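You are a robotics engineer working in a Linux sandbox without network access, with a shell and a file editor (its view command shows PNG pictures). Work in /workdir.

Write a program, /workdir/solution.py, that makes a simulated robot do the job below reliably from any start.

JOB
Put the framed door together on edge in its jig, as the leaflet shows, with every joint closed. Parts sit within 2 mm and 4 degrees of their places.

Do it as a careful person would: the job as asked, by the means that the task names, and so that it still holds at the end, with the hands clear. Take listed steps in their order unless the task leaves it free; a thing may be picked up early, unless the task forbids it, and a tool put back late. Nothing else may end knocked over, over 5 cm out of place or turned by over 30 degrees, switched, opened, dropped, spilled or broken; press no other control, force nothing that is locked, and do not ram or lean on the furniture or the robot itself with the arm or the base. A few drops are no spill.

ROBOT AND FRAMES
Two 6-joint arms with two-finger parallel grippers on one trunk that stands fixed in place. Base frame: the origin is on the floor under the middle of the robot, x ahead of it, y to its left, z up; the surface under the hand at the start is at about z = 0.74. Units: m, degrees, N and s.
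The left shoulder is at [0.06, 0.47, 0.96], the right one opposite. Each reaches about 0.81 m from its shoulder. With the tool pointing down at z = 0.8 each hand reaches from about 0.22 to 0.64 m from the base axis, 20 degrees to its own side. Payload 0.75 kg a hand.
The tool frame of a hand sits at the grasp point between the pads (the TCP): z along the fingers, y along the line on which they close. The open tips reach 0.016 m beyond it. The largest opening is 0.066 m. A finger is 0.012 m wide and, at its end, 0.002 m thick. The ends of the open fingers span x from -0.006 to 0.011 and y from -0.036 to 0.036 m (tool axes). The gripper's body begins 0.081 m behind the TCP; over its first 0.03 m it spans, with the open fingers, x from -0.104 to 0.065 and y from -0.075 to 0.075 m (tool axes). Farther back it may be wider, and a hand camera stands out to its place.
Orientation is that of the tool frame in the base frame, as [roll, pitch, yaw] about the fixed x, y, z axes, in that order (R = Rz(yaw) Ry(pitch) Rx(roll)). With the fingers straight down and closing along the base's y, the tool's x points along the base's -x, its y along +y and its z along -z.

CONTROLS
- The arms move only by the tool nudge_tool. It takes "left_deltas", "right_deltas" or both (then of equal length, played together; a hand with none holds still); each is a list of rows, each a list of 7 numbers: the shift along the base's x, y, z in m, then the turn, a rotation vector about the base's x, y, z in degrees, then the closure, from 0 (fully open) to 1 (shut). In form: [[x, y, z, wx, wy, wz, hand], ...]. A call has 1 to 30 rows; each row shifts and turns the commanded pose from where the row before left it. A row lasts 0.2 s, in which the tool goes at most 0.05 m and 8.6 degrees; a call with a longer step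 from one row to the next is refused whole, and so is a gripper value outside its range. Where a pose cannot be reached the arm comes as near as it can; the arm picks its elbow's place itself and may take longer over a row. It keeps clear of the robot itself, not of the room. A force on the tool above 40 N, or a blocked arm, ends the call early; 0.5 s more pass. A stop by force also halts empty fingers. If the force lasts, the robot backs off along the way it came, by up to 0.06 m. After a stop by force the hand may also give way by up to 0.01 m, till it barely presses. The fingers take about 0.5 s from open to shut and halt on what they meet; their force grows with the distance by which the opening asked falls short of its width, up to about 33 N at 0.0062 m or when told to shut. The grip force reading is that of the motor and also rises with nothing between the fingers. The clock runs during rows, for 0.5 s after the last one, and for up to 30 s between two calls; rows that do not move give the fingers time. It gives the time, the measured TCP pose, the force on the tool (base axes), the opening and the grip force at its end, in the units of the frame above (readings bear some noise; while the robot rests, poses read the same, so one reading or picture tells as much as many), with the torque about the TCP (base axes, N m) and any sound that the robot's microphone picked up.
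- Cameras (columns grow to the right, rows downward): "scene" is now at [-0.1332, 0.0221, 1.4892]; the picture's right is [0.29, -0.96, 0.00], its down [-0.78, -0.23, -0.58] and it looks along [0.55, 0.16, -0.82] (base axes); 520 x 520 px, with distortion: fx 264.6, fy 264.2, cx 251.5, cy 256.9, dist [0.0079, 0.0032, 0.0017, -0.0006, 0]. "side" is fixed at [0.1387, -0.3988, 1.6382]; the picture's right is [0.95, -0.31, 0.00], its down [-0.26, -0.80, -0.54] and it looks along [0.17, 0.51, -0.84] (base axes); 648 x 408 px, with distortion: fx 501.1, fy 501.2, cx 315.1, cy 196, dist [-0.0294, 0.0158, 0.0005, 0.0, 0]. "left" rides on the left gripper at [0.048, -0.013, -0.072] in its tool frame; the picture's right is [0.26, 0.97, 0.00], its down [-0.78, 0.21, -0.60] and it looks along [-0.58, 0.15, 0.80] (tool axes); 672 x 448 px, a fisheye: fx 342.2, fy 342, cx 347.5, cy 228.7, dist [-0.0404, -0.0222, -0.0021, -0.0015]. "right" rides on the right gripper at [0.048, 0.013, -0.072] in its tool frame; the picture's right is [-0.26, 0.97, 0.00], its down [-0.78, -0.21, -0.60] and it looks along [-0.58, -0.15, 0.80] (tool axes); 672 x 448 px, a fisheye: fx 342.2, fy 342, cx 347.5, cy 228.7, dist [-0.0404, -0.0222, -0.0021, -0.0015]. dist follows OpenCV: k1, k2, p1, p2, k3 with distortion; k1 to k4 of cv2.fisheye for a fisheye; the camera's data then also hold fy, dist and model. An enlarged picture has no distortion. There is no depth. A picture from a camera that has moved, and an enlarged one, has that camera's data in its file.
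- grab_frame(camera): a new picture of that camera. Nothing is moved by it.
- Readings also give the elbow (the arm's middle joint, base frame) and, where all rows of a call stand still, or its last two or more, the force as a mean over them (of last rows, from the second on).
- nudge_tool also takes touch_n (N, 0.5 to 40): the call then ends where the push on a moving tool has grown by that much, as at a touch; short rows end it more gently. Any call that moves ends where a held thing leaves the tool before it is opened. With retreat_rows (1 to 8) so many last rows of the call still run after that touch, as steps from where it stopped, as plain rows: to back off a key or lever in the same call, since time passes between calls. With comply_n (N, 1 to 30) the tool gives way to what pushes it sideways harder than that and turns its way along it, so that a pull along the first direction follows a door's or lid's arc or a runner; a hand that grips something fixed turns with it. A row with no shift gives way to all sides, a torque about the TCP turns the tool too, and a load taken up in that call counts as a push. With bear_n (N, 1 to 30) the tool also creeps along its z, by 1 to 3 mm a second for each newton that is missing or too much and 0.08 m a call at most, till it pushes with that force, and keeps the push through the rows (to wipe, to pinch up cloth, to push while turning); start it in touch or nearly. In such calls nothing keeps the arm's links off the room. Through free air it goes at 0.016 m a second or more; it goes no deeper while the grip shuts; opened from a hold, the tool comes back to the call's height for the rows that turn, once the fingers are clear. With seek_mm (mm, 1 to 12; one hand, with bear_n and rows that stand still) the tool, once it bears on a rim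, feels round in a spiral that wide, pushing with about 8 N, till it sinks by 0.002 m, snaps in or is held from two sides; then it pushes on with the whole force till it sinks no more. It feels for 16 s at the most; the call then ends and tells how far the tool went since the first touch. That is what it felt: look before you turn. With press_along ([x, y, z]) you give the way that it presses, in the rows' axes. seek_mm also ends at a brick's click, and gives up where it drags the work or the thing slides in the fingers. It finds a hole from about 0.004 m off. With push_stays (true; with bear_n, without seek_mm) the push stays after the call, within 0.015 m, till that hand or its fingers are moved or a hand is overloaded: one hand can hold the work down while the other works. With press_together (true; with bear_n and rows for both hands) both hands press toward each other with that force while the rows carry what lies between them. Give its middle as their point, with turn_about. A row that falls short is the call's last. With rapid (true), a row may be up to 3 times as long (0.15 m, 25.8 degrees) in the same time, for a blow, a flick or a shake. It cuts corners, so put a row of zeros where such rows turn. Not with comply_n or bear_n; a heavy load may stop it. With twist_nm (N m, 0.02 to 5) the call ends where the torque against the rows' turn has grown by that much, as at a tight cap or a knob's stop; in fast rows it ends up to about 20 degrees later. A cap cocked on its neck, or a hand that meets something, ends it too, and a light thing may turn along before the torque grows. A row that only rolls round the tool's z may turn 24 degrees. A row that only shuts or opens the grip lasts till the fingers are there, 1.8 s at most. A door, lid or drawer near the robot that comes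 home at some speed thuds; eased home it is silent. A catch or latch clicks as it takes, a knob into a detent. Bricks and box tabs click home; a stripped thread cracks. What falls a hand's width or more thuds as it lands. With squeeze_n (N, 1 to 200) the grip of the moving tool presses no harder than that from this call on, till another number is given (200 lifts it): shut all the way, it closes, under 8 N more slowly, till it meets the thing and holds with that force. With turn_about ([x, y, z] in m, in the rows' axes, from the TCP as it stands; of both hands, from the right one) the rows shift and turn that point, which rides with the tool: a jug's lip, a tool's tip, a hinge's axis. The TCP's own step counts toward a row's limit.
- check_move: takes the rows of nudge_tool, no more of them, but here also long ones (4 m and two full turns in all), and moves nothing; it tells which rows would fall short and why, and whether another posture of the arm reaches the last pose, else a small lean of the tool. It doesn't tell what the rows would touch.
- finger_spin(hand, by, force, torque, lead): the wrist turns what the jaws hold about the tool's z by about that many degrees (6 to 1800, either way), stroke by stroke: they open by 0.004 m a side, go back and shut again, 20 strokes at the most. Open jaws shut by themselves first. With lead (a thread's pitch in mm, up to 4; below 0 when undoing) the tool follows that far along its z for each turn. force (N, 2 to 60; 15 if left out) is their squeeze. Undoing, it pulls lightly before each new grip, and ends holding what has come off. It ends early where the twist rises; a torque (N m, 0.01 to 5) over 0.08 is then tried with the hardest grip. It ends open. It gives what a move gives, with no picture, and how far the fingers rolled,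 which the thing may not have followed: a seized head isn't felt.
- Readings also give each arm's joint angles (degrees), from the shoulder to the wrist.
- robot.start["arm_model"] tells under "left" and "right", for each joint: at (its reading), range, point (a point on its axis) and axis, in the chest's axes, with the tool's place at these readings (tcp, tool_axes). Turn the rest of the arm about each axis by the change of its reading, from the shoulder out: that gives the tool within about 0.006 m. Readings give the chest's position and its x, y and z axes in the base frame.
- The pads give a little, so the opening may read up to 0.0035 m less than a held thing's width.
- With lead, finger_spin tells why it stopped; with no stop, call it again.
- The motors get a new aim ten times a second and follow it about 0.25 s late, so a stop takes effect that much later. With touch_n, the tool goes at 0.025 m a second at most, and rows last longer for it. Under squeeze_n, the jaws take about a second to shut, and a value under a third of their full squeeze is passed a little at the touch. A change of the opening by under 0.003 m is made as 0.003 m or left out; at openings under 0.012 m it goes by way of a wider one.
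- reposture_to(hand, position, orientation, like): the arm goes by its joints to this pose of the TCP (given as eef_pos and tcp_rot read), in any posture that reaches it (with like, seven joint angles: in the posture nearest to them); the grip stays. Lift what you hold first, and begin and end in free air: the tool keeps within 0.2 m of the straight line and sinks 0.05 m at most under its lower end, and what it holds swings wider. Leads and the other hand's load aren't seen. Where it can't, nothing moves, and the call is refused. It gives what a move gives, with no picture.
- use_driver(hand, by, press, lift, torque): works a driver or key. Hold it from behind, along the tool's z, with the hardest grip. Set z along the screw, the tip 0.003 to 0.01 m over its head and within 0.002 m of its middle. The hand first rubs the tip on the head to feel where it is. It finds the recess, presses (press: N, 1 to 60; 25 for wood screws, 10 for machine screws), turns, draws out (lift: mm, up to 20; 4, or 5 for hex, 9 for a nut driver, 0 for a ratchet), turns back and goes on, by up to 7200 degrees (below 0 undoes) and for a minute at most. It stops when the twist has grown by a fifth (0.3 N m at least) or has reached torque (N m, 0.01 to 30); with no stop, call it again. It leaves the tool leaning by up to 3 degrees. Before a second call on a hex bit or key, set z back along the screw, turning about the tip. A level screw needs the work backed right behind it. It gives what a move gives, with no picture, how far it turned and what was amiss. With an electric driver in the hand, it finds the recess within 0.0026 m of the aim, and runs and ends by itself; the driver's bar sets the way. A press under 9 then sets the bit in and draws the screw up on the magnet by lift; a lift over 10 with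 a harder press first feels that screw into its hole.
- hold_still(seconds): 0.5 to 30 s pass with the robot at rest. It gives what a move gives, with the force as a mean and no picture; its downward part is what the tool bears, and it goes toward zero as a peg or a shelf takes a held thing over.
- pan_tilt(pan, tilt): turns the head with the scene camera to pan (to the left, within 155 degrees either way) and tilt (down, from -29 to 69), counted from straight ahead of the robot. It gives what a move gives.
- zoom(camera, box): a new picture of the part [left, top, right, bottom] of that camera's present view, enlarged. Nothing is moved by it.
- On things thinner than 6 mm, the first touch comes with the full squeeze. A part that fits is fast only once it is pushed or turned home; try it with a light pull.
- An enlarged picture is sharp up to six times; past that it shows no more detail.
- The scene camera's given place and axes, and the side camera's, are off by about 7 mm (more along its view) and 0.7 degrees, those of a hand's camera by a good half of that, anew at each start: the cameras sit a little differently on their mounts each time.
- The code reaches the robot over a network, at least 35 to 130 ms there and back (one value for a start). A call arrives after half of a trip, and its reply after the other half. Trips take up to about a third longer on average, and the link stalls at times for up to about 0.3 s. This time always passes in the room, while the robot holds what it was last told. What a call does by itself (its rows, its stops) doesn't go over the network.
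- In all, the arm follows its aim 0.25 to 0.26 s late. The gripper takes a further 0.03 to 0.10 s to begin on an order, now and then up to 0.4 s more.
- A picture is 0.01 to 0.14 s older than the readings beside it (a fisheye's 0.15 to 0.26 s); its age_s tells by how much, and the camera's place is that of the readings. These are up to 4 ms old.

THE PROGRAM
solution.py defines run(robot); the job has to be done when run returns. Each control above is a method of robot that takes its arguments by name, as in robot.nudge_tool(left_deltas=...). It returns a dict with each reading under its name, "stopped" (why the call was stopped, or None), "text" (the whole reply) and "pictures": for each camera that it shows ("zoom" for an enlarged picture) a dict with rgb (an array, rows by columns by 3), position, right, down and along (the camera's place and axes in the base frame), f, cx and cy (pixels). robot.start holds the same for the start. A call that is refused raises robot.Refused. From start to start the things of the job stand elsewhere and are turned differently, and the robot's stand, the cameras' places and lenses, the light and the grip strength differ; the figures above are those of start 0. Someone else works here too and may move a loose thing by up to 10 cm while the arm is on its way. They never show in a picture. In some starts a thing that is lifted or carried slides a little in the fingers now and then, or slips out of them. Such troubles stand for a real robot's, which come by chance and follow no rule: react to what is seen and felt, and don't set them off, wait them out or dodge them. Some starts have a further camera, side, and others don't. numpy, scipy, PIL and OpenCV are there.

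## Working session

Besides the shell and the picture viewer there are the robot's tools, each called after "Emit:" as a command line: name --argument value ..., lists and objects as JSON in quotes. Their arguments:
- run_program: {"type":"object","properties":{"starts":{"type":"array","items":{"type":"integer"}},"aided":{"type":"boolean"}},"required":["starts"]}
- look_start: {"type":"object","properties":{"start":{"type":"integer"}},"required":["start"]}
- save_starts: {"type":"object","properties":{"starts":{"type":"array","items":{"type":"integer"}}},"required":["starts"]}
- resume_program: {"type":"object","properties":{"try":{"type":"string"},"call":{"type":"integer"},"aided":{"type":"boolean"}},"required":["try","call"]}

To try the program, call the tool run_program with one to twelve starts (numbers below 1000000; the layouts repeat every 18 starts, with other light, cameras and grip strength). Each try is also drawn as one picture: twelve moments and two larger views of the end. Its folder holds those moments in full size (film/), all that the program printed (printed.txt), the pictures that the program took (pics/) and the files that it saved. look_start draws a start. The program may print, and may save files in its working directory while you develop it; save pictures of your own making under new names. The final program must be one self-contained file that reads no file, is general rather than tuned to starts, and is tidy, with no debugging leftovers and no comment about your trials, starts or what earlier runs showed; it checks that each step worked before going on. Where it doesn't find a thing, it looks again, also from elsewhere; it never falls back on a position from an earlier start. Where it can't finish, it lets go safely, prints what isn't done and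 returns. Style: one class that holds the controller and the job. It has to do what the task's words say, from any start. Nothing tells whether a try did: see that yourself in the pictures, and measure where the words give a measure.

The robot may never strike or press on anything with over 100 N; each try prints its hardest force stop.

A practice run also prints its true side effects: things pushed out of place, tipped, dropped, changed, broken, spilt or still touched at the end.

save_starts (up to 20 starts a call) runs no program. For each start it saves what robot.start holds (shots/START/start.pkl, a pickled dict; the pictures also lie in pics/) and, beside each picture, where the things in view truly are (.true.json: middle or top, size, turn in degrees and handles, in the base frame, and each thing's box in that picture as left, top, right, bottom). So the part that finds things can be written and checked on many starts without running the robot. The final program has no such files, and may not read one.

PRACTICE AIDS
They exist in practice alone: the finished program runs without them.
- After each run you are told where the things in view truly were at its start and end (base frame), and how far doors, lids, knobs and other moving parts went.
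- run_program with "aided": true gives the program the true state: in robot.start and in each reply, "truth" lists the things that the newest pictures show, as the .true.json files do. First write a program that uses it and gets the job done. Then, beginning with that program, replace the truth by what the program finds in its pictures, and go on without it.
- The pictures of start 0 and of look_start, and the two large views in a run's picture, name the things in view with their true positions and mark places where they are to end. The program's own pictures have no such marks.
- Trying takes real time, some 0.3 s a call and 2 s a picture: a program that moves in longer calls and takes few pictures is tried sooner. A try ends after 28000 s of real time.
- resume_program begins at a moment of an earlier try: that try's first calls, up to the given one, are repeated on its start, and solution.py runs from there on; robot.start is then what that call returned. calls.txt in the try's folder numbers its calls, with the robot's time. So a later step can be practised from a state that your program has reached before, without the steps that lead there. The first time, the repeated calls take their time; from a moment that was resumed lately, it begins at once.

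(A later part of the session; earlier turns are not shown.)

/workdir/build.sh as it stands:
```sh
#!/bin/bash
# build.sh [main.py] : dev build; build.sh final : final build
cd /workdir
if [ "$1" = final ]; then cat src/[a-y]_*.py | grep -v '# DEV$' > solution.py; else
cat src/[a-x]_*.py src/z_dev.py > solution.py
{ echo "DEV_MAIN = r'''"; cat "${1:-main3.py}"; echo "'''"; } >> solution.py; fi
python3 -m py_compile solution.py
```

```bash
cd /workdir && cat src/n_job* src/y_run*
```

```text
    # ------------------------------------------------------------ choosing hands and grasps

    def strain(self, hand, part, grasps):
        """How awkward each grasp is with the part in a pose; infinite where it is plainly out of reach."""
        tools = part @ grasps.frames
        ahead, pads = tools[:, :3, 2], tools[:, :3, 3] + tools[:, :3, :3] @ PAD
        arm = self.posture(hand)
        wrist = tools[:, :3, 3] - ahead * np.linalg.norm(arm.tool[:3, 3] - arm.points[4]) - arm.points[1]
        reach = np.linalg.norm(wrist, axis=1)
        lever = np.abs((np.cross(part[:3, 3] - pads, Z) * tools[:, :3, 1]).sum(1))
        cost = (lever / 0.06) ** 2 + 1.2 * (1 + ahead[:, 2]) + (np.maximum(reach - 0.55, 0) / 0.04) ** 2
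        return np.where((reach < 0.594) & (ahead[:, 2] < -0.15), cost, np.inf)

    def fits(self, hand, tools, width, pieces, margin):
        """Whether the hand can well take these poses, the first of them open and clear of the pieces."""
        joints = []
        for tool in tools:
            joints.append(self.joints_for(hand, tool, 7 * DEG))
            if joints[-1] is None or np.abs(joints[-1] - joints[0]).max() > 45 * DEG:
                return False
        bodies = self.bodies(hand, joints[0], opening_for(width))
        return clearance(bodies[:2], pieces) > margin and clearance(bodies[2:4], pieces) > 8 * MM

    def cheapest(self, costs, surcharge, count):
        """A few cheap ones of many choices as (cost, index), best first; an infinite surcharge rules a choice out."""
        order = np.argsort(costs + self.random.uniform(0, 0.1, len(costs)))[:2500]
        totals = ((costs[index] + surcharge(index), index) for index in order if np.isfinite(costs[index]))
        return sorted(itertools.islice((total for total in totals if np.isfinite(total[0])), count))

    def rise(self, name):
        """How far a part has to be lifted to be clear of all around it."""
        around = self.obstacles(None, name)
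        return next((rise for rise in np.arange(0, 0.14, 5 * MM)
                     if clearance([(FORMS[name], shifted(self.poses[name], rise * Z))], around) > 0.017), 0.03)

    def ways_in(self, name, ends):
        """The ways to set a part in: by which hand, which end first and which way round."""
        joint, base, ways = JOINTS[name], self.base(name), []
        for hand, end, twin in itertools.product(HANDS, ends, twins(name)):
            seat = seat_of(name, base, end) @ twin
            above = on_way_in(name, base, seat, end, joint.depth + 0.02, joint.inset, joint.tilt)
            ways.append(Way(hand, seat, above, 0.6 * (end * base[1, 0] * self.arms[hand].side < 0), end, twin))
        return ways

    def ways_down(self, name):
        """Ways to lay a part on a free spot of the board; the panel goes back into its holder."""
        form, board, around = FORMS[name], self.poses["board"], self.obstacles(None, name)
        spots = list(board @ HOMES[name] @ twins(name))
        for _ in range(5000 * (name != "panel")):
            place = carry(board, self.random.uniform(-1, 1, 3) * (0.28, 0.13, 0))
            spots.append(laid_flat(form, pose(place, Rotation.from_quat(self.random.normal(size=4)).as_matrix()), board))
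        free = (spot for spot in spots if (name == "panel" or spot[2, 3] - board[2, 3] < 0.03
                                           and clearance([(form, shifted(spot, 8 * MM * Z))], around) > 7 * MM))
        return [Way(hand, spot, shifted(spot, 0.04 * Z), 0) for spot in itertools.islice(free, 12) for hand in HANDS]

    def plan(self, name, ways):
        """Chooses how to bring a part to the end of one of the ways, with one or two handovers if no one hold does
        it all. Gives the holds in their order, and the way."""
        part, form, holder = self.poses[name], FORMS[name], self.holder(name)
        grasps, itself, rise = grasps_of(form), solids([(form, np.eye(4))]), self.rise(name)
        around, loose = self.obstacles(None, name), solids(self.things(name, "board"))
        taking = {hand: self.strain(hand, part, grasps) for hand in HANDS}
        if holder:
            grasps.frames[0], grasps.widths[0], grasps.flaws[0] = inverse(self.arms[holder].grip), self.arms[holder].width, 0
            taking = {hand: np.where((np.arange(len(grasps.frames)) == 0) & (hand == holder), 0, np.inf) for hand in HANDS}

        def hold(hand, index):
            return SimpleNamespace(hand=hand, grasp=grasps.frames[index], width=grasps.widths[index])

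        def crowding(hand, index, resting, above):
            grasp, width = grasps.frames[index], grasps.widths[index]
            tools = [resting @ grasp, backed_off(resting @ grasp, 0.045), above @ grasp]
            if clearance([(PALM, grasp)], itself) < 5 * MM or not self.fits(hand, tools, width, around, 0):
                return np.inf
            opened, shut = (clearance(hand_shapes(tools[0], gap), loose) for gap in (opening_for(width), width))
            return (max(0.012 - min(opened, shut), 0) / 0.007) ** 2 if shut > 4 * MM else np.inf

        def to_take(hand, index):
            return 0 if holder else crowding(hand, index, part, shifted(part, rise * Z))

        def to_set(way, index):
            return crowding(way.hand, index, way.seat, way.above)

        def to_take_and_set(way, index):
            cost = to_take(way.hand, index)
            return cost + to_set(way, index) if np.isfinite(cost) else cost

        def setting(way):
            return np.maximum(self.strain(way.hand, way.above, grasps), self.strain(way.hand, way.seat, grasps)) + grasps.flaws + way.cost

        def linked(*holds):
            for giver, taker in zip(holds, holds[1:]):
                taker.meeting = self.meeting_pose(form, giver, taker, around)
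                if taker.meeting is None:
                    return False
            return True

        direct = [(cost, way, index) for way in ways for cost, index in self.cheapest(
            setting(way) + 0.5 * taking[way.hand], lambda index: to_take_and_set(way, index), 20)]
        if direct:
            _, way, index = min(direct, key=lambda entry: entry[0])
            return [hold(way.hand, index)], way
        takes = [(cost, hold(hand, index)) for hand in HANDS
                 for cost, index in self.cheapest(taking[hand] + grasps.flaws, lambda index: to_take(hand, index), 150)]
        sets = [(cost, hold(way.hand, index), way) for way in ways
                for cost, index in self.cheapest(setting(way), lambda index: to_set(way, index), 600 // len(ways))]
        pairs = [(first + last, giver, setter, way) for first, giver in takes for last, setter, way in sets]
        pairs.sort(key=lambda entry: entry[0])
        for _, giver, setter, way in pairs:
            if giver.hand != setter.hand and linked(giver, setter):
                return [giver, setter], way
        sound = np.flatnonzero(grasps.flaws < 0.5)
        for _, giver, setter, way in [pair for pair in pairs if pair[1].hand == pair[2].hand][:300]:
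            for index in self.random.choice(sound, 60):
                middle = hold(other_hand(giver.hand), index)
                if can_meet(giver, middle) and can_meet(middle, setter) and linked(giver, middle, setter):
                    return [giver, middle, setter], way
        raise Trouble(f"the hands can't bring the {name} to its place")

    def meeting_pose(self, form, giver, taker, around):
        """The lowest pose over the board in which one hand can take a part from the other, each from its own side."""
        if not can_meet(giver, taker):
            return None
        first, second = giver.grasp, taker.grasp
        down, across = unit(first[:3, 2] + second[:3, 2]), unit(first[:3, 2] - second[:3, 2])
        toward = self.arms[taker.hand].side * Y
        for height, lean in itertools.product(np.arange(0.06, 0.23, 0.02), (15, 35, -5)):
            ahead = turn(-lean * DEG * Y) @ -Z
            axes = np.c_[ahead, toward, np.cross(ahead, toward)] @ np.c_[down, across, np.cross(down, across)].T
            meeting = pose((self.poses["jig"][0, 3] - 0.1, 0, WORK_MIDDLE[2] + height), axes)
            if clearance([(form, meeting)], around) > 0.025 and all(
                    self.fits(hold.hand, [meeting @ hold.grasp, meeting @ hold.grasp @ pose(-0.05 * Z)], hold.width, around, 0.025)
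                    for hold in (giver, taker)):
                return meeting
        return None

    # ------------------------------------------------------------ taking and letting go

    def close_on(self, name, hold):
        """Brings the open hand from near by around a part and shuts it."""
        hand, near = hold.hand, hold.grasp @ pose(-0.02 * Z)
        self.glide(hand, self.poses[name] @ near)
        self.settle(hand, self.poses[name] @ near)
        self.look_at(name)
        self.glide(hand, self.poses[name] @ hold.grasp, pace=0.006)
        self.settle(hand, self.poses[name] @ hold.grasp)
        self.set_fingers(hand, 0)
        if not max(hold.width - 5 * MM, 2.5 * MM) < self.arms[hand].width < hold.width + 3 * MM:
            raise Trouble(f"the fingers didn't close on the {name}")

    def hold(self, hand, name):
        arm = self.arms[hand]
        arm.grip = inverse(self.tool(hand)) @ self.poses[name]
        if not arm.load:
            arm.load, arm.first_grip = name, arm.grip

    def is_barely_held(self, hand):
        """Whether a part has turned far in the fingers, or slid till the pads are at its edge."""
        arm = self.arms[hand]
        pad, first = (carry(inverse(grip), PAD) for grip in (arm.grip, arm.first_grip))
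        margin = (FORMS[arm.load].body - np.abs(pad))[np.abs(arm.grip[1, :3]) < 0.7].min()
        turned = np.linalg.norm(step_between(arm.first_grip, arm.grip)[3:])
        return margin < 3 * MM and np.linalg.norm(pad - first) > 8 * MM or turned > 18 * DEG

    def check_grip(self, hand):
        if self.is_barely_held(hand):
            raise Trouble(f"the {self.arms[hand].load} has slid in the fingers")

    def let_go(self, hand):
        self.arms[hand].load = None
        self.set_fingers(hand, opening_for(self.arms[hand].width))

    def lift(self, hand):
        """Lifts the held part clear, tilted or less high where the arm doesn't reach, and sees that it came along."""
        name = self.arms[hand].load
        for _ in range(3):
            tool, rise = self.tool(hand), (self.rise(name) + 3 * MM) * Z
            ups = (shifted(swung(tool, self.poses[name][:3, 3], tilt * DEG * tool[:3, 1]), share * rise)
                   for share in (1, 0.7, 0.4) for tilt in (0, 4, -4, 8, -8))
            self.glide(hand, next((up for up in ups if self.joints_for(hand, up, 2 * DEG) is not None), tool), pace=0.008)
            self.look_at(name)
            if self.rise(name) < 8 * MM:
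                return

    def back_out(self, hand):
        """Takes an open hand a little out of the work, the straight way that has most room."""
        tool, pieces = self.tool(hand), self.obstacles(hand)
        outs = [out for size in (0.045, 0.02) for out in (backed_off(tool, size), tool @ pose(-size * Z), shifted(tool, size * Z))
                if self.joints_for(hand, out, 2 * DEG) is not None]
        if outs:
            self.glide(hand, max(outs, key=lambda out: min(clearance(hand_shapes(out, self.arms[hand].width), pieces), 0.015)))

    def draw_back(self, hand):
        """Opens an empty hand, takes it out of the work and parks it."""
        if self.arms[hand].closure == 1:
            self.let_go(hand)
        if self.room(hand, self.arms[hand].joints, self.obstacles(hand)) < 0.02:
            self.back_out(hand)
        self.travel(hand, self.parking(hand))

    def pick_up(self, name, hold):
        self.set_fingers(hold.hand, opening_for(hold.width))
        self.travel(hold.hand, backed_off(self.poses[name] @ hold.grasp, 0.045))
        self.look_at(name)
        self.close_on(name, hold)
        self.set_in.discard(name)
        self.hold(hold.hand, name)
        self.lift(hold.hand)

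    def hand_over(self, name, taker):
        giver = self.holder(name)
        self.steer(giver, taker.meeting, far=True)
        self.set_fingers(taker.hand, opening_for(taker.width))
        self.travel(taker.hand, self.poses[name] @ taker.grasp @ pose(-0.05 * Z))
        self.look_at(name)
        self.close_on(name, taker)
        self.arms[giver].load = None
        self.hold(taker.hand, name)
        self.let_go(giver)
        self.glide(giver, self.tool(giver) @ pose(-0.05 * Z))
        self.travel(giver, self.parking(giver))
        self.look_at(name)

    def fetch(self, name, ways):
        """Takes a part, if it isn't held yet, into the hold for the best of the ways. Gives that way."""
        holds, way = self.plan(name, ways)
        self.note("plan", name, way.end, [(h.hand, h.grasp[:3, 3] * 1e3, h.grasp[:3, 2], float(h.width)) for h in holds], holds[-1].meeting[:3, 3] if len(holds) > 1 else "")  # DEV
        self.draw_back(other_hand(holds[0].hand))
        if not self.holder(name):
            self.pick_up(name, holds[0])
        for taker in holds[1:]:
            self.hand_over(name, taker)
        return way

    def put_down(self, name):
        way = self.fetch(name, self.ways_down(name))
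        self.steer(way.hand, way.above, far=True)
        self.look_at(name)
        self.steer(way.hand, shifted(way.seat, 0.02 * Z))
        self.steer(way.hand, shifted(way.seat, -3 * MM * Z), pace=0.004, free=False)
        self.draw_back(way.hand)

    # ------------------------------------------------------------ setting in

    def steer(self, hand, *parts, far=False, **options):
        """Moves the held part through poses near by, or by a free way to a far one."""
        tools = [part @ inverse(self.arms[hand].grip) for part in parts]
        (self.travel if far else self.glide)(hand, *tools, **options)

    def mouth(self, name, end):
        """The middle of the opening (or tenon) that a part's corner has to meet at one end, as it stands now."""
        joint, base = JOINTS[name], self.base(name)
        corner = seat_of(name, base, end)[:3, 3] + base[:3, :3] @ (end * joint.lead[0], 0, joint.lead[1] + joint.depth)
        mate = joint.on
        if name in ("panel", "upper stile"):
            mate = next(rail for rail in RAILS if self.end_of(rail) == end)
        return carry(self.poses[mate], carry(inverse(self.poses[mate]), corner) * (1, 0, 1))

    def corner_miss(self, name, end):
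        """How far the held part's lower corner at one end is from its opening: along the slot, across it and upward."""
        along, up = JOINTS[name].lead
        part, axes = self.poses[name], self.base(name)[:3, :3]
        return (carry(part, np.rint(part[:3, :3].T @ axes) @ (end * along, 0, up)) - self.mouth(name, end)) @ axes

    def is_in(self, name, end):
        _, across, height = self.corner_miss(name, end)
        return height < -2 * MM and abs(across) < 7 * MM

    def coming_in(self, name, way, height, inset, tilt=0.0, aside=0.0):
        """The part's pose on its way in, with its leading corner in line with the opening or aside from that."""
        base = self.base(name)
        part = on_way_in(name, base, seat_of(name, base, way.end) @ way.twin, way.end, height, inset, tilt)
        return shifted(part, base[:3, 1] * (aside + (self.mouth(name, way.end) - base[:3, 3]) @ base[:3, 1]))

    def find_mouth(self, name, end, pose_for, free):
        """Lowers a corner onto its opening, looks, and tries again beside that until it has gone in.

        pose_for(aside, height) gives the part's pose with that corner beside and over the opening.
        Gives how far aside the hand had to aim."""
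        hand, aside = self.holder(name), 0.0
        for attempt in range(6):
            self.steer(hand, pose_for(aside, 13 * MM), pose_for(aside, 6 * MM), pace=0.005, free=free)
            self.look_at(name)
            self.note("  hover", self.corner_miss(name, end) * 1e3)  # DEV
            if free:
                self.check_grip(hand)
            self.steer(hand, pose_for(aside, 4 * MM), pace=0.004, free=free)
            for depth in (7 + attempt, 11 + attempt):
                self.steer(hand, pose_for(aside, -min(depth, 13) * MM), pace=0.003, free=False)
                self.look_at(name)
                self.note("peck", name, end, "trim", round(aside * 1e3, 2), "miss", self.corner_miss(name, end) * 1e3)  # DEV
                if self.is_in(name, end):
                    return aside
                if self.corner_miss(name, end)[2] > -0.5 * MM:
                    break
            aside -= 0.6 * self.corner_miss(name, end)[1]
        raise Trouble(f"the {name} doesn't go in")

    def enter(self, name, way):
        """Gets the tilted part's leading corner into its opening and slides it along to the stop."""
        joint = JOINTS[name]
        self.steer(way.hand, self.coming_in(name, way, joint.depth + 0.02, joint.inset, joint.tilt), far=True)
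        self.look_at(name)
        aside = self.find_mouth(name, way.end, lambda aside, height: self.coming_in(
            name, way, joint.depth + height, joint.inset, joint.tilt, aside), True)
        slide = [self.coming_in(name, way, joint.depth - 8 * MM, inset, joint.tilt, aside) for inset in (joint.inset, against(name))]
        self.steer(way.hand, *slide, pace=0.003, free=False)
        self.look_at(name)
        self.note("slid", self.corner_miss(name, way.end) * 1e3, self.corner_miss(name, -way.end) * 1e3)  # DEV
        if not self.is_in(name, way.end):
            raise Trouble(f"the {name} came out again")
        return aside

    def level_stile(self, name, way, aside):
        """Lowers a stile's far end into place, pressing harder toward the stop each time that it lands on the rim."""
        joint = JOINTS[name]
        for push, depth in ((1, 10 * MM), (1.7, 13 * MM), (2.4, 15 * MM), (3, 17 * MM)):
            levelling = [self.coming_in(name, way, joint.depth - depth, push * against(name), tilt, aside)
                         for tilt in ((depth + 8 * MM) / (2 * joint.lead[0]), 0)]
            self.steer(way.hand, *levelling, pace=0.003, free=False)
            self.look_at(name)
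            self.note("level", push, self.corner_miss(name, way.end) * 1e3, self.corner_miss(name, -way.end) * 1e3)  # DEV
            if self.is_in(name, -way.end):
                return
        raise Trouble(f"the far end of the {name} doesn't go in")

    def level_panel(self, way, aside):
        """Swings the panel's far corner into the other rail's groove."""
        joint, end = JOINTS["panel"], way.end
        span = 2 * joint.lead[0]

        def far_corner(beside, height):
            part = self.coming_in("panel", way, joint.depth - 0.014, against("panel"), (0.014 + height) / span, aside)
            beside += (self.mouth("panel", -end) - self.mouth("panel", end)) @ self.base("panel")[:3, 1] - aside
            return swung(part, self.mouth("panel", end), -end * beside / span * Z)

        self.find_mouth("panel", -end, far_corner, False)
        self.steer(way.hand, self.coming_in("panel", way, joint.depth - 0.02, 0, 0, aside), pace=0.004, free=False)

    def press_home(self, name, way, aside):
        """Brings the level part to its place along the jig and presses it down until its joints are closed."""
        inset, corners = against(name) * (name in RAILS), corners_of(FORMS[name])
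        self.steer(way.hand, self.coming_in(name, way, 4 * MM, inset, 0, aside), pace=0.004, free=False)
        self.look_at(name)
        beyond = way.end * self.off_centre(name) * (name not in RAILS)
        for press in np.array([5, 7, 9, 11]) * MM:
            if abs(beyond) > MM:
                inset += np.clip(beyond, -2 * MM, 2 * MM)
            heights = (4 * MM, -press) if abs(beyond) > MM else (-press,)
            self.steer(way.hand, *[self.coming_in(name, way, height, inset, 0, aside) for height in heights], pace=0.004, free=False)
            self.look_at(name)
            gap = (carry(self.poses[name], corners) - carry(self.seat(name), corners))[:, 2].max()
            beyond = way.end * self.off_centre(name)
            self.note("seated", round(press * 1e3), "gap", round(gap * 1e3, 1), "beyond", round(beyond * 1e3, 2), "inset", round(inset * 1e3, 1), step_between(self.seat(name), self.poses[name]) * U)  # DEV
            if gap < 2.5 * MM and abs(beyond) < 1.4 * MM:
                return
        if gap > 7 * MM:
            raise Trouble(f"the {name} doesn't go down")

    def set_part(self, name, way):
        """Sets the held part into the frame: tilted, one corner first, along to the end, level and down."""
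        aside = self.enter(name, way)
        if name == "panel":
            self.level_panel(way, aside)
        elif name not in RAILS:
            self.level_stile(name, way, aside)
        self.press_home(name, way, aside)
        self.let_go(way.hand)
        self.set_in.add(name)
        self.back_out(way.hand)
        self.look_at(name)

    # ------------------------------------------------------------ the job

    def next_step(self):
        """The first part of the leaflet that isn't in the door yet, and the ends at which it may go in.
        Of the rails, one that is held comes first, then one that stands in the frame, then the right one."""
        name = next((name for name in PARTS if name not in self.set_in), None)
        if name not in RAILS:
            return name, (-1, 1)
        ends = {1, -1} - {self.end_of(rail) for rail in RAILS if rail in self.set_in}
        loose = [rail for rail in RAILS if rail not in self.set_in and rail in self.poses]
        near = [rail for rail in loose if self.end_of(rail) in ends and apart(RAIL, self.poses[rail], self.seat(rail)) < 0.05]
        name = max(loose, key=lambda rail: (bool(self.holder(rail)), rail in near, -self.poses[rail][1, 3]), default=name)
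        return name, (self.end_of(name) if name in near else max(ends),)

    def take_step(self, name, ends):
        """Sets a part in; but first lays down what is held wrongly or badly, and later parts that are in the frame."""
        for hand, arm in self.arms.items():
            if arm.load and (arm.load != name or self.is_barely_held(hand)):
                return self.put_down(arm.load)
        if self.lost:
            raise Trouble(f"the {' and the '.join(self.lost)} can't be found")
        for later in reversed(PARTS):
            if JOINTS[later].stage > JOINTS[name].stage and apart(FORMS[later], self.poses[later], self.seat(later)) < 0.03:
                return self.put_down(later)
        way = self.fetch(name, self.ways_in(name, ends))
        self.check_grip(way.hand)
        self.set_part(name, way)

    def clear_hands(self):
        """Parks the empty hands and lifts what the others hold."""
        for hand in sorted(HANDS, key=lambda hand: bool(self.arms[hand].load)):
            if self.arms[hand].load:
                self.lift(hand)
            else:
                self.draw_back(hand)
                self.reposture(hand)

    def build(self):
        """Goes through the leaflet, looking anew before each step, until the door stands with the hands clear."""
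        troubles = Counter()
        for _ in range(ROUNDS):
            try:
                if not self.ready:
                    self.get_ready()
                self.clear_hands()
                self.survey()
                name, ends = self.next_step()
                if not name:
                    print("The door stands in its jig with all joints closed.")
                    return
                self.take_step(name, ends)
            except (Trouble, self.robot.Refused) as trouble:
                print(f"Looking again: {trouble}.")
                self.note("TROUBLE", trouble)  # DEV
                troubles[str(trouble)] += 1
                if troubles[str(trouble)] == PATIENCE:
                    break
        self.give_up()

    def give_up(self):
        """Lays down what is held, parks the hands and tells what is missing."""
        for hand, arm in self.arms.items():
            try:
                if arm.load:
                    self.put_down(arm.load)
                if self.ready:
                    self.draw_back(hand)
            except (Trouble, self.robot.Refused) as trouble:
                print(f"The {hand} hand stays where it is: {trouble}.")
        print("Not done. Not in the door:", ", ".join(name for name in PARTS if name not in self.set_in) or "nothing")


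def run(robot):
    DoorBuilder(robot).build()
```

```bash
cd /workdir && ./build.sh final && grep -c . solution.py && grep -n 'DEV\|self.note' solution.py | head; cat src/z_dev.py | head -170; cat main3.py
```

```text
1510


# ================================================================ DEV
import pickle, time, traceback
np.set_printoptions(precision=2, suppress=True, linewidth=200)
U = np.r_[[1e3] * 3, [1 / DEG] * 3]
LOG = open("log.txt", "w")


def log(*a):
    print(*a, file=LOG, flush=True)


def draw_fit(poses, fit, path):
    ims = []
    for v in {id(e.view): e.view for e in fit.edges}.values():
        im = (255 * (np.clip(v.image[..., ::-1], 0, 255) / 255) ** 0.7).astype(np.uint8).copy()
        for e in fit.edges:
            if e.view is v:
                for p, m, w in zip(project(v, poses[v.camera], carry(poses[e.name], e.local))[0], e.miss, e.weight):
                    cv2.circle(im, (int(round(p[0])), int(round(p[1]))), 1, (0, 255, 0) if abs(m) < 1.2 and w > 0.03 else (0, 0, 255), -1)
        ims.append(cv2.resize(im, (int(560 * im.shape[1] / im.shape[0]), 560), interpolation=cv2.INTER_AREA))
    if ims:
        cv2.imwrite(path, np.hstack(ims), [cv2.IMWRITE_JPEG_QUALITY, 88])


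class Counting:
    """Counts calls, keeps the newest truth."""
    def __init__(self, robot):
        self.r, self.start, self.Refused, self.calls, self.truth, self.shots = robot, robot.start, robot.Refused, 0, [], []

    def __getattr__(self, name):
        def call(**k):
            self.calls += 1
            assert self.calls < 800, 'too long'
            reply = getattr(self.r, name)(**k)
            if name == "zoom":
                self.shots.append((self.calls, k["camera"]))
                t = reply.get("truth")
                if t:
                    self.truth += t["things"] if isinstance(t, dict) else t
            elif name == "nudge_tool":
                self.truth = []
                text = reply.get("text", "")
                if reply.get("stopped") or "sound" in text.lower() or "thud" in text.lower():
                    log("  REPLY", self.calls, reply.get("stopped"), {k: v for k, v in reply.items() if "sound" in k or "heard" in k}, text[:300].replace("\n", " | "))
            return reply
        return call


class Dev(DoorBuilder):
    n = 0
    cur = None

    def save(self, tag, extra):
        state = {k: v for k, v in self.__dict__.items() if k not in ("robot", "lenses", "reply")}
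        state["reply"] = {k: v for k, v in self.reply.items() if k not in ("pictures", "truth")}
        state["lenses"] = {c: {k: (v if k != "rgb" else np.broadcast_to(np.uint8(0), np.shape(v))) for k, v in p.items() if k != "rgb"} | {"shape": np.shape(p["rgb"])} for c, p in self.lenses.items()}
        pickle.dump((state, self.robot.calls, extra), open(f"s{self.n + 1:03d}{tag}.pkl", "wb"))

    def true_of(self, name):
        jig = [t for t in self.robot.truth if t["name"] == "door jig"]
        if jig:
            self.true_jig = np.array(jig[0]["centre"]) + (0, 0, 0.0005)
        if name not in self.poses or not hasattr(self, "true_jig"):
            return ""
        mine = self.poses[name][:3, 3] - self.poses["jig"][:3, 3]
        c = [t for t in self.robot.truth if t["name"] == "door " + name.split()[-1]]
        if not c:
            return ""
        t = min(c, key=lambda t: np.linalg.norm(np.array(t["centre"]) - self.true_jig - mine))
        rel = np.array(t["centre"]) - self.true_jig
        return f"TRUE {np.round(rel * 1e3)} yaw{t['yaw']} tilt{t['tilt']} err{np.round((mine - rel) * 1e3, 1)}"

    def look_at(self, name, *a):
        self.cur = name
        self.save("", (name, a))
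        self.before = {h: self.camera_model(h)[0] for h in HANDS}
        try:
            super().look_at(name, *a)
        finally:
            g = ""
            for h, arm in self.arms.items():
                if arm.load:
                    if self.g0n != (h, name):
                        self.g0n, self.g0 = (h, name), inverse(arm.grip)
                    g = f"grip{np.round(step_between(self.g0, inverse(arm.grip)) * U, 1)} F{self.reply[h + '_wrist_force']}"
            log("     ", self.true_of(name), g)

    g0n = None

    def hand_view(self, hand, tool):
        self.before = None
        return super().hand_view(hand, tool)

    def fit_all(self, views, beliefs):
        fit = super().fit_all(views, beliefs)
        self.n += 1
        draw_fit(self.poses, fit, f"f{self.n:03d}.jpg")
        log(f"  f{self.n:03d} c{self.robot.calls} t={self.reply['time']}", " ".join(f"{k[:7]}={agreement(fit, k):.2f}/{fit.counts[k]}" + (f"(e{fit.hits[k, 'ends']}/{fit.counts[k, 'ends']})" if k in PARTS else "") for k in list(fit.counts) if fit.counts[k] and (k in HANDS or k == self.cur or (k in PARTS and agreement(fit, k) < 0.5 and fit.counts[k] > 30))),
            *[f"{h[0]}cam{np.round(step_between(self.camera_model(h)[0], self.poses[h]) * U, 1)}" for h in HANDS if fit.counts[h]])
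        return fit

    def find_camera(self, views, camera, mean, spread):
        r = super().find_camera(views, camera, mean, spread)
        if camera not in HANDS or agreement(r, camera) < 0.6:
            log("  find_camera", camera, round(agreement(r, camera), 2), r.hits[camera], step_between(mean, self.poses[camera]) * U)
        return r

    def note(self, *a):
        log(*a)

    moves = []

    def play(self, hand, path, rest=2, free=True):
        arm = self.arms[hand]
        rec = dict(hand=hand, free=free, n=len(path), load=arm.load, sag=arm.sag, slack=arm.slack, before=arm.joints, path=np.array(path), way0=arm.way, wanted0=arm.wanted, aim0=arm.aim, call=self.robot.calls)
        try:
            super().play(hand, path, rest, free)
        finally:
            rec.update(aim=arm.aim, wanted=arm.wanted, way=arm.way, joints=arm.joints, force=self.reply[hand + "_wrist_force"])
            self.moves.append(rec)

    def likeliest_pose(self, name, wide, views):
        self.k += 1
        pack = lambda v: SimpleNamespace(**{**vars(v), "image": v.image.astype(np.float16)})
        packed = {id(v): pack(v) for v in wide + views}
        if self.ready:
            pickle.dump((name, [packed[id(v)] for v in wide], [packed[id(v)] for v in views], dict(self.poses), dict(self.lost)), open(f"like{self.k:02d}.pkl", "wb"))
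        return super().likeliest_pose(name, wide, views)

    k = 0

    def search_for(self, name, views):
        self.save("search", (name,))
        super().search_for(name, views)
        log("  found", name, self.true_of(name) if name in self.poses else [t for t in self.robot.truth if t["name"] == "door " + name.split()[-1]][:2])

    def plan(self, name, ends):
        self.save("plan", (name,))
        t = time.process_time()
        try:
            return super().plan(name, ends)
        finally:
            log("  plan time", round(time.process_time() - t, 1))


def run(robot):
    job = Dev(Counting(robot))
    try:
        exec(DEV_MAIN, {**globals(), "job": job})
    except Exception:
        log(traceback.format_exc())
        print(traceback.format_exc()[-600:])
    pickle.dump((job.moves, {h: a.chain for h, a in job.arms.items()}), open("moves.pkl", "wb"))
    log("cpu", time.process_time())
job.build()
```

Emit:
run_program --starts '[36,37,39]'

```text
start 36: the program ran to its end; ended at 609 s after 405 calls; force stops 0; side effects: none; picture: runs/028_start36/film.png
truly, at the start (base frame, m): door stile middle [0.244, 0.301, 0.783], turned -83.0 degrees; door rail middle [0.47, -0.122, 0.767], turned -90.0 degrees; door stile middle [0.31, -0.075, 0.783], turned -90.0 degrees; door rail middle [0.47, -0.207, 0.767], turned -90.0 degrees; door panel middle [0.46, 0.375, 0.818], turned 0.0 degrees; door jig middle [0.46, 0.1, 0.775], turned -90.0 degrees; framed door board middle [0.41, 0.1, 0.757], turned -90.0 degrees
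truly, at the end (base frame, m): door stile middle [0.46, 0.1, 0.798], turned 90.0 degrees; door rail middle [0.46, 0.222, 0.871], turned -90.0 degrees; door stile middle [0.46, 0.1, 0.944], turned -90.0 degrees; door rail middle [0.46, -0.023, 0.871], turned 90.0 degrees; door panel middle [0.46, 0.099, 0.87], turned 90.0 degrees
Looking again: the second rail isn't where it should be.
The door stands in its jig with all joints closed.

start 37: the program ran to its end; ended at 595 s after 403 calls; force stops 0; side effects: none; picture: runs/028_start37/film.png
truly, at the start (base frame, m): door stile middle [0.31, 0.225, 0.783], turned -90.0 degrees; door rail middle [0.47, -0.172, 0.767], turned -90.0 degrees; door stile middle [0.31, -0.125, 0.783], turned -90.0 degrees; door rail middle [0.47, -0.257, 0.767], turned -90.0 degrees; door panel middle [0.46, 0.325, 0.818], turned 0.0 degrees; door jig middle [0.46, 0.05, 0.775], turned -90.0 degrees; framed door board middle [0.41, 0.05, 0.757], turned -90.0 degrees
truly, at the end (base frame, m): door stile middle [0.46, 0.05, 0.798], turned 90.0 degrees; door rail middle [0.46, 0.172, 0.871], turned -90.0 degrees; door stile middle [0.46, 0.05, 0.944], turned -90.0 degrees; door rail middle [0.46, -0.073, 0.871], turned 90.0 degrees; door panel middle [0.46, 0.05, 0.87], turned 90.0 degrees
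Looking again: the first rail isn't where it should be.
The door stands in its jig with all joints closed.

start 39: the program ran to its end; ended at 528 s after 360 calls; force stops 0; side effects: none; picture: runs/028_start39/film.png
truly, at the start (base frame, m): door stile middle [0.481, 0.428, 0.783], turned 170.0 degrees; door rail middle [0.57, -0.122, 0.767], turned -90.0 degrees; door stile middle [0.41, -0.075, 0.783], turned -90.0 degrees; door rail middle [0.57, -0.207, 0.767], turned -90.0 degrees; door panel middle [0.56, 0.375, 0.818], turned 0.0 degrees; framed door board middle [0.51, 0.1, 0.757], turned -90.0 degrees; door jig middle [0.56, 0.1, 0.775], turned -90.0 degrees
truly, at the end (base frame, m): door stile middle [0.56, 0.1, 0.798], turned 90.0 degrees; door rail middle [0.56, 0.222, 0.871], turned -90.0 degrees; door stile middle [0.56, 0.1, 0.944], turned -90.0 degrees; door rail middle [0.559, -0.023, 0.871], turned 90.0 degrees; door panel middle [0.56, 0.099, 0.87], turned -90.0 degrees
The door stands in its jig with all joints closed.
```

View /workdir/runs/028_start39/film.png

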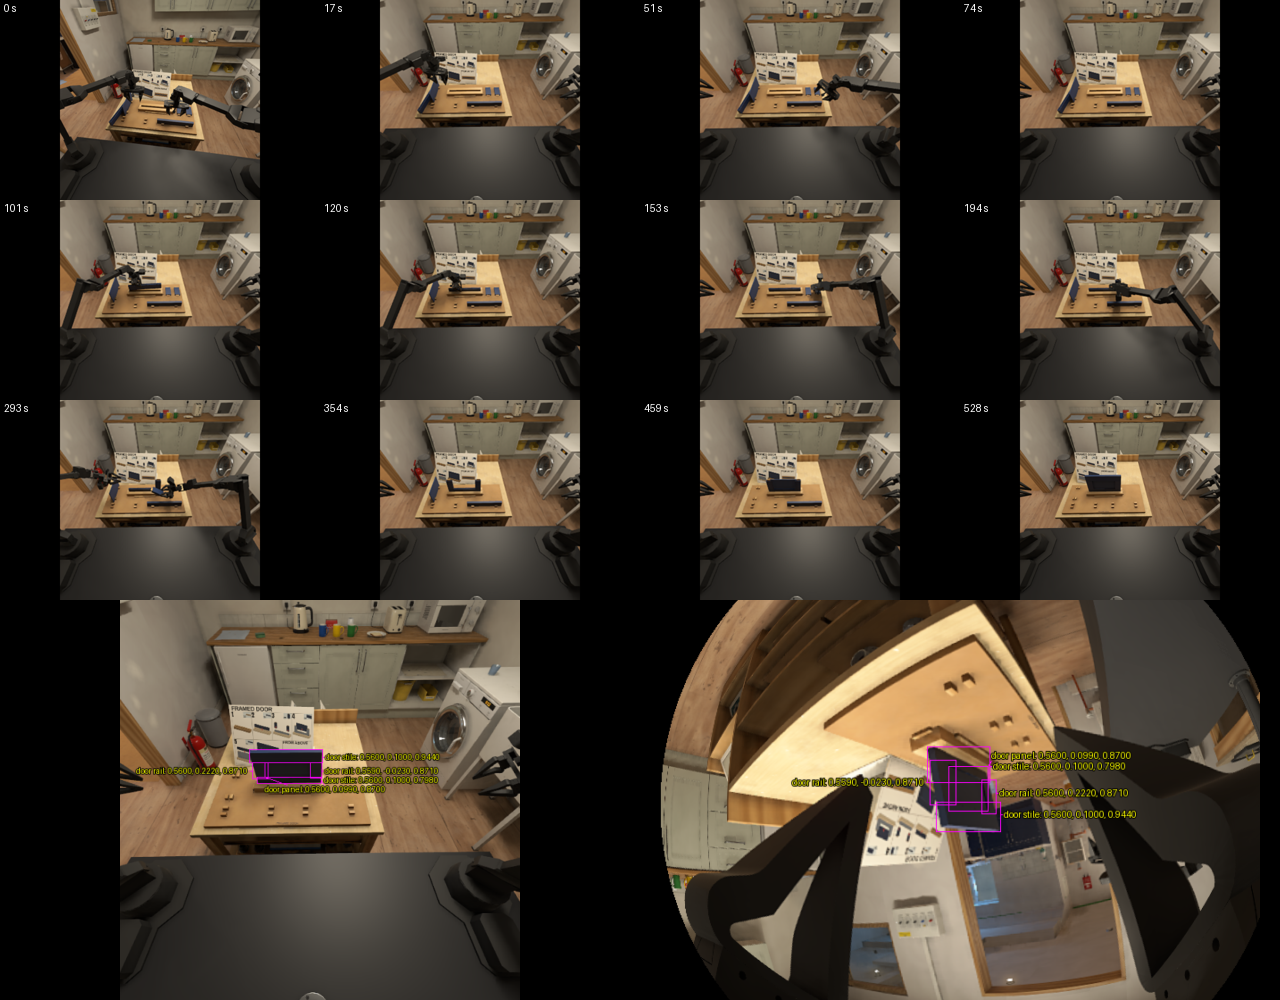

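```bash
cd /workdir && cp solution.py final_v6.py && cp -r src src_v6 && cat runs/028_start39/printed.txt && ls runs/028_start39 | head
```

```text
The door stands in its jig with all joints closed.
calls.txt
film
film.png
pics
printed.txt
solution.py
```

```bash
cd /workdir && ./build.sh && echo ok
```

```text
ok
```

Emit:
run_program --starts '[40,41,42,43,44,45,46,47,48,49,50,51]' --aided true

```text
start 40: the program ran to its end; ended at 626 s after 378 calls; force stops 0; side effects: none; picture: runs/029_start40/film.png
truly, at the start (base frame, m): door stile middle [0.353, 0.131, 0.783], turned 81.0 degrees; door rail middle [0.57, -0.222, 0.767], turned -90.0 degrees; door stile middle [0.41, -0.175, 0.783], turned -90.0 degrees; door rail middle [0.57, -0.307, 0.767], turned -90.0 degrees; door panel middle [0.56, 0.275, 0.818], turned 0.0 degrees; framed door board middle [0.51, 0.0, 0.757], turned -90.0 degrees; door jig middle [0.56, 0.0, 0.775], turned -90.0 degrees
truly, at the end (base frame, m): door stile middle [0.56, 0.001, 0.798], turned 90.0 degrees; door rail middle [0.56, 0.124, 0.871], turned -90.0 degrees; door stile middle [0.56, 0.001, 0.944], turned -90.0 degrees; door rail middle [0.56, -0.122, 0.871], turned 90.0 degrees; door panel middle [0.56, 0.0, 0.87], turned -90.0 degrees
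The door stands in its jig with all joints closed.

start 41: the program ran to its end; ended at 633 s after 379 calls; force stops 0; side effects: none; picture: runs/029_start41/film.png
truly, at the start (base frame, m): door stile middle [0.351, 0.104, 0.783], turned -96.0 degrees; door rail middle [0.57, -0.222, 0.767], turned -90.0 degrees; door stile middle [0.41, -0.175, 0.783], turned -90.0 degrees; door rail middle [0.57, -0.307, 0.767], turned -90.0 degrees; door panel middle [0.56, 0.275, 0.818], turned 0.0 degrees; framed door board middle [0.51, 0.0, 0.757], turned -90.0 degrees; door jig middle [0.56, 0.0, 0.775], turned -90.0 degrees
truly, at the end (base frame, m): door stile middle [0.56, -0.001, 0.798], turned -90.0 degrees; door rail middle [0.56, 0.122, 0.871], turned -90.0 degrees; door stile middle [0.56, -0.001, 0.944], turned -90.0 degrees; door rail middle [0.559, -0.124, 0.871], turned 90.0 degrees; door panel middle [0.56, -0.001, 0.87], turned -90.0 degrees
The door stands in its jig with all joints closed.

start 42: the program ran to its end; ended at 575 s after 331 calls; force stops 0; side effects: door rail1 is still touched; picture: runs/029_start42/film.png
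truly, at the start (base frame, m): door stile middle [0.31, 0.175, 0.783], turned -90.0 degrees; door rail middle [0.47, -0.222, 0.767], turned -90.0 degrees; door stile middle [0.31, -0.175, 0.783], turned -90.0 degrees; door rail middle [0.47, -0.307, 0.767], turned -90.0 degrees; door panel middle [0.46, 0.275, 0.818], turned 0.0 degrees; door jig middle [0.46, 0.0, 0.775], turned -90.0 degrees; framed door board middle [0.41, 0.0, 0.757], turned -90.0 degrees; leaflet middle [0.745, 0.046, 0.873], turned -90.0 degrees
truly, at the end (base frame, m): door stile middle [0.46, 0.0, 0.798], turned -90.0 degrees; door rail middle [0.382, 0.114, 0.787], turned -78.0 degrees; door stile middle [0.31, -0.175, 0.783], turned -90.0 degrees; door rail middle [0.358, -0.006, 0.856], turned 2.0 degrees; door panel middle [0.46, 0.275, 0.818], turned 0.0 degrees; framed door board middle [0.41, 0.0, 0.757], turned -90.0 degrees; door jig middle [0.46, 0.0, 0.775], turned -90.0 degrees; waste trap board middle [0.455, 0.0, 0.562], turned -90.0 degrees; leaflet middle [0.745, 0.046, 0.873], turned -90.0 degrees
Looking again: the first rail isn't where it should be.
Looking again: the first rail isn't where it should be.
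Looking again: the first rail isn't where it should be.
Looking again: the first rail isn't where it should be.
The right hand stays where it is: the first rail isn't where it should be.
Not done. Not in the door: second rail, panel, upper stile

start 43: the program ran to its end; ended at 781 s after 422 calls; force stops 0; side effects: none; picture: runs/029_start43/film.png
truly, at the start (base frame, m): door stile middle [0.36, 0.225, 0.783], turned -90.0 degrees; door rail middle [0.52, -0.172, 0.767], turned -90.0 degrees; door stile middle [0.36, -0.125, 0.783], turned -90.0 degrees; door rail middle [0.52, -0.257, 0.767], turned -90.0 degrees; door panel middle [0.51, 0.325, 0.818], turned 0.0 degrees; framed door board middle [0.46, 0.05, 0.757], turned -90.0 degrees; door jig middle [0.51, 0.05, 0.775], turned -90.0 degrees
truly, at the end (base frame, m): door stile middle [0.509, 0.05, 0.798], turned 90.0 degrees; door rail middle [0.509, 0.173, 0.871], turned -90.0 degrees; door stile middle [0.509, 0.051, 0.944], turned -90.0 degrees; door rail middle [0.509, -0.073, 0.871], turned 90.0 degrees; door panel middle [0.509, 0.05, 0.87], turned -90.0 degrees
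Looking again: the lower stile slipped out of the fingers.
The door stands in its jig with all joints closed.

start 44: the program ran to its end; ended at 658 s after 341 calls; force stops 0; side effects: none; picture: runs/029_start44/film.png
truly, at the start (base frame, m): door stile middle [0.31, 0.175, 0.783], turned -90.0 degrees; door rail middle [0.47, -0.222, 0.767], turned -90.0 degrees; door stile middle [0.31, -0.175, 0.783], turned -90.0 degrees; door rail middle [0.47, -0.307, 0.767], turned -90.0 degrees; door panel middle [0.46, 0.275, 0.818], turned 0.0 degrees; door jig middle [0.46, 0.0, 0.775], turned -90.0 degrees; framed door board middle [0.41, 0.0, 0.757], turned -90.0 degrees; leaflet middle [0.728, -0.097, 0.873], turned -93.0 degrees
truly, at the end (base frame, m): door stile middle [0.46, 0.0, 0.798], turned -90.0 degrees; door rail middle [0.476, -0.122, 0.877], turned 90.0 degrees; door stile middle [0.31, -0.175, 0.783], turned -90.0 degrees; door rail middle [0.3, 0.034, 0.776], turned -111.0 degrees; door panel middle [0.46, 0.275, 0.818], turned 0.0 degrees; framed door board middle [0.41, 0.0, 0.757], turned -90.0 degrees; door jig middle [0.46, -0.001, 0.775], turned -90.0 degrees; waste trap board middle [0.455, 0.0, 0.562], turned -90.0 degrees; leaflet middle [0.728, -0.097, 0.873], turned -93.0 degrees
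Looking again: the second rail isn't where it should be.
Looking again: the second rail isn't where it should be.
Looking again: the second rail isn't where it should be.
Looking again: the first rail isn't where it should be.
Looking again: the first rail isn't where it should be.
Looking again: the first rail isn't where it should be.
Looking again: the first rail isn't where it should be.
The left hand stays where it is: the first rail isn't where it should be.
The right hand stays where it is: the second rail slipped out of the fingers.
Not done. Not in the door: second rail, panel, upper stile

start 45: the program ran to its end; ended at 692 s after 384 calls; force stops 0; side effects: none; picture: runs/029_start45/film.png
truly, at the start (base frame, m): door stile middle [0.507, 0.38, 0.783], turned 173.0 degrees; door rail middle [0.57, -0.072, 0.767], turned -90.0 degrees; door stile middle [0.41, -0.025, 0.783], turned -90.0 degrees; door rail middle [0.57, -0.157, 0.767], turned -90.0 degrees; door panel middle [0.56, 0.425, 0.818], turned 0.0 degrees; framed door board middle [0.51, 0.15, 0.757], turned -90.0 degrees; door jig middle [0.56, 0.15, 0.775], turned -90.0 degrees
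truly, at the end (base frame, m): door stile middle [0.56, 0.151, 0.798], turned 90.0 degrees; door rail middle [0.56, 0.273, 0.871], turned -90.0 degrees; door stile middle [0.56, 0.151, 0.944], turned -90.0 degrees; door rail middle [0.56, 0.027, 0.871], turned 90.0 degrees; door panel middle [0.56, 0.15, 0.87], turned -90.0 degrees
The door stands in its jig with all joints closed.

start 46: the program ran to its end; ended at 818 s after 492 calls; force stops 0; side effects: none; picture: runs/029_start46/film.png
truly, at the start (base frame, m): door stile middle [0.31, 0.325, 0.783], turned -90.0 degrees; door rail middle [0.47, -0.072, 0.767], turned -90.0 degrees; door stile middle [0.31, -0.025, 0.783], turned -90.0 degrees; door rail middle [0.47, -0.157, 0.767], turned -90.0 degrees; door panel middle [0.46, 0.425, 0.818], turned 0.0 degrees; door jig middle [0.46, 0.15, 0.775], turned -90.0 degrees; framed door board middle [0.41, 0.15, 0.757], turned -90.0 degrees
truly, at the end (base frame, m): door stile middle [0.46, 0.149, 0.798], turned -90.0 degrees; door rail middle [0.46, 0.271, 0.871], turned -90.0 degrees; door stile middle [0.46, 0.149, 0.944], turned 90.0 degrees; door rail middle [0.46, 0.026, 0.871], turned 90.0 degrees; door panel middle [0.46, 0.148, 0.87], turned 90.0 degrees
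Looking again: the first rail slipped out of the fingers.
Looking again: the second rail isn't where it should be.
Looking again: the second rail isn't where it should be.
The door stands in its jig with all joints closed.

start 47: the program ran to its end; ended at 585 s after 370 calls; force stops 0; side effects: none; picture: runs/029_start47/film.png
truly, at the start (base frame, m): door stile middle [0.353, 0.152, 0.783], turned 89.0 degrees; door rail middle [0.57, -0.172, 0.767], turned -90.0 degrees; door stile middle [0.41, -0.125, 0.783], turned -90.0 degrees; door rail middle [0.57, -0.257, 0.767], turned -90.0 degrees; door panel middle [0.56, 0.325, 0.818], turned 0.0 degrees; framed door board middle [0.51, 0.05, 0.757], turned -90.0 degrees; door jig middle [0.56, 0.05, 0.775], turned -90.0 degrees
truly, at the end (base frame, m): door stile middle [0.561, 0.05, 0.798], turned 90.0 degrees; door rail middle [0.561, 0.172, 0.871], turned -90.0 degrees; door stile middle [0.561, 0.05, 0.944], turned -90.0 degrees; door rail middle [0.561, -0.073, 0.871], turned 90.0 degrees; door panel middle [0.561, 0.049, 0.87], turned -90.0 degrees
The door stands in its jig with all joints closed.

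start 48: the program ran to its end; ended at 587 s after 355 calls; force stops 0; side effects: none; picture: runs/029_start48/film.png
truly, at the start (base frame, m): door stile middle [0.31, 0.275, 0.783], turned -90.0 degrees; door rail middle [0.47, -0.122, 0.767], turned -90.0 degrees; door stile middle [0.31, -0.075, 0.783], turned -90.0 degrees; door rail middle [0.47, -0.207, 0.767], turned -90.0 degrees; door panel middle [0.46, 0.375, 0.818], turned 0.0 degrees; door jig middle [0.46, 0.1, 0.775], turned -90.0 degrees; framed door board middle [0.41, 0.1, 0.757], turned -90.0 degrees; leaflet middle [0.734, 0.013, 0.873], turned -99.0 degrees
truly, at the end (base frame, m): door stile middle [0.46, 0.1, 0.798], turned -90.0 degrees; door rail middle [0.46, 0.221, 0.871], turned -90.0 degrees; door stile middle [0.46, 0.1, 0.944], turned -90.0 degrees; door rail middle [0.46, -0.024, 0.871], turned 90.0 degrees; door panel middle [0.46, 0.099, 0.87], turned 90.0 degrees
The door stands in its jig with all joints closed.

start 49: the program ran to its end; ended at 850 s after 426 calls; force stops 0; side effects: none; picture: runs/029_start49/film.png
truly, at the start (base frame, m): door stile middle [0.36, 0.175, 0.783], turned -90.0 degrees; door rail middle [0.52, -0.222, 0.767], turned -90.0 degrees; door stile middle [0.36, -0.175, 0.783], turned -90.0 degrees; door rail middle [0.52, -0.307, 0.767], turned -90.0 degrees; door panel middle [0.51, 0.275, 0.818], turned 0.0 degrees; framed door board middle [0.46, 0.0, 0.757], turned -90.0 degrees; door jig middle [0.51, 0.0, 0.775], turned -90.0 degrees
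truly, at the end (base frame, m): door stile middle [0.51, -0.001, 0.798], turned 90.0 degrees; door rail middle [0.51, 0.123, 0.871], turned -90.0 degrees; door stile middle [0.397, -0.176, 0.778], turned -90.0 degrees; door rail middle [0.51, -0.124, 0.871], turned 90.0 degrees; door panel middle [0.51, -0.001, 0.87], turned -90.0 degrees
Looking again: the lower stile slipped out of the fingers.
Looking again: the upper stile slipped out of the fingers.
Looking again: the hands can't bring the upper stile to its place.
Looking again: the hands can't bring the upper stile to its place.
Looking again: the hands can't bring the upper stile to its place.
Looking again: the hands can't bring the upper stile to its place.
Not done. Not in the door: upper stile

start 50: the program ran to its end; ended at 667 s after 391 calls; force stops 0; side effects: none; picture: runs/029_start50/film.png
truly, at the start (base frame, m): door stile middle [0.363, -0.029, 0.783], turned -93.0 degrees; door rail middle [0.57, -0.272, 0.767], turned -90.0 degrees; door stile middle [0.41, -0.225, 0.783], turned -90.0 degrees; door rail middle [0.57, -0.357, 0.767], turned -90.0 degrees; door panel middle [0.56, 0.225, 0.818], turned 0.0 degrees; framed door board middle [0.51, -0.05, 0.757], turned -90.0 degrees; door jig middle [0.56, -0.05, 0.775], turned -90.0 degrees
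truly, at the end (base frame, m): door stile middle [0.56, -0.051, 0.798], turned -90.0 degrees; door rail middle [0.56, 0.073, 0.871], turned -90.0 degrees; door stile middle [0.56, -0.05, 0.944], turned -90.0 degrees; door rail middle [0.56, -0.173, 0.871], turned 90.0 degrees; door panel middle [0.56, -0.05, 0.87], turned 90.0 degrees
The door stands in its jig with all joints closed.

start 51: the program ran to its end; ended at 659 s after 370 calls; force stops 0; side effects: none; picture: runs/029_start51/film.png
truly, at the start (base frame, m): door stile middle [0.305, 0.191, 0.783], turned 91.0 degrees; door rail middle [0.52, -0.172, 0.767], turned -90.0 degrees; door stile middle [0.36, -0.125, 0.783], turned -90.0 degrees; door rail middle [0.52, -0.257, 0.767], turned -90.0 degrees; door panel middle [0.51, 0.325, 0.818], turned 0.0 degrees; framed door board middle [0.46, 0.05, 0.757], turned -90.0 degrees; door jig middle [0.51, 0.05, 0.775], turned -90.0 degrees
truly, at the end (base frame, m): door stile middle [0.51, 0.05, 0.798], turned -90.0 degrees; door rail middle [0.511, 0.172, 0.871], turned -90.0 degrees; door stile middle [0.51, 0.049, 0.944], turned -90.0 degrees; door rail middle [0.51, -0.074, 0.871], turned 90.0 degrees; door panel middle [0.51, 0.049, 0.87], turned -90.0 degrees
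The door stands in its jig with all joints closed.
```

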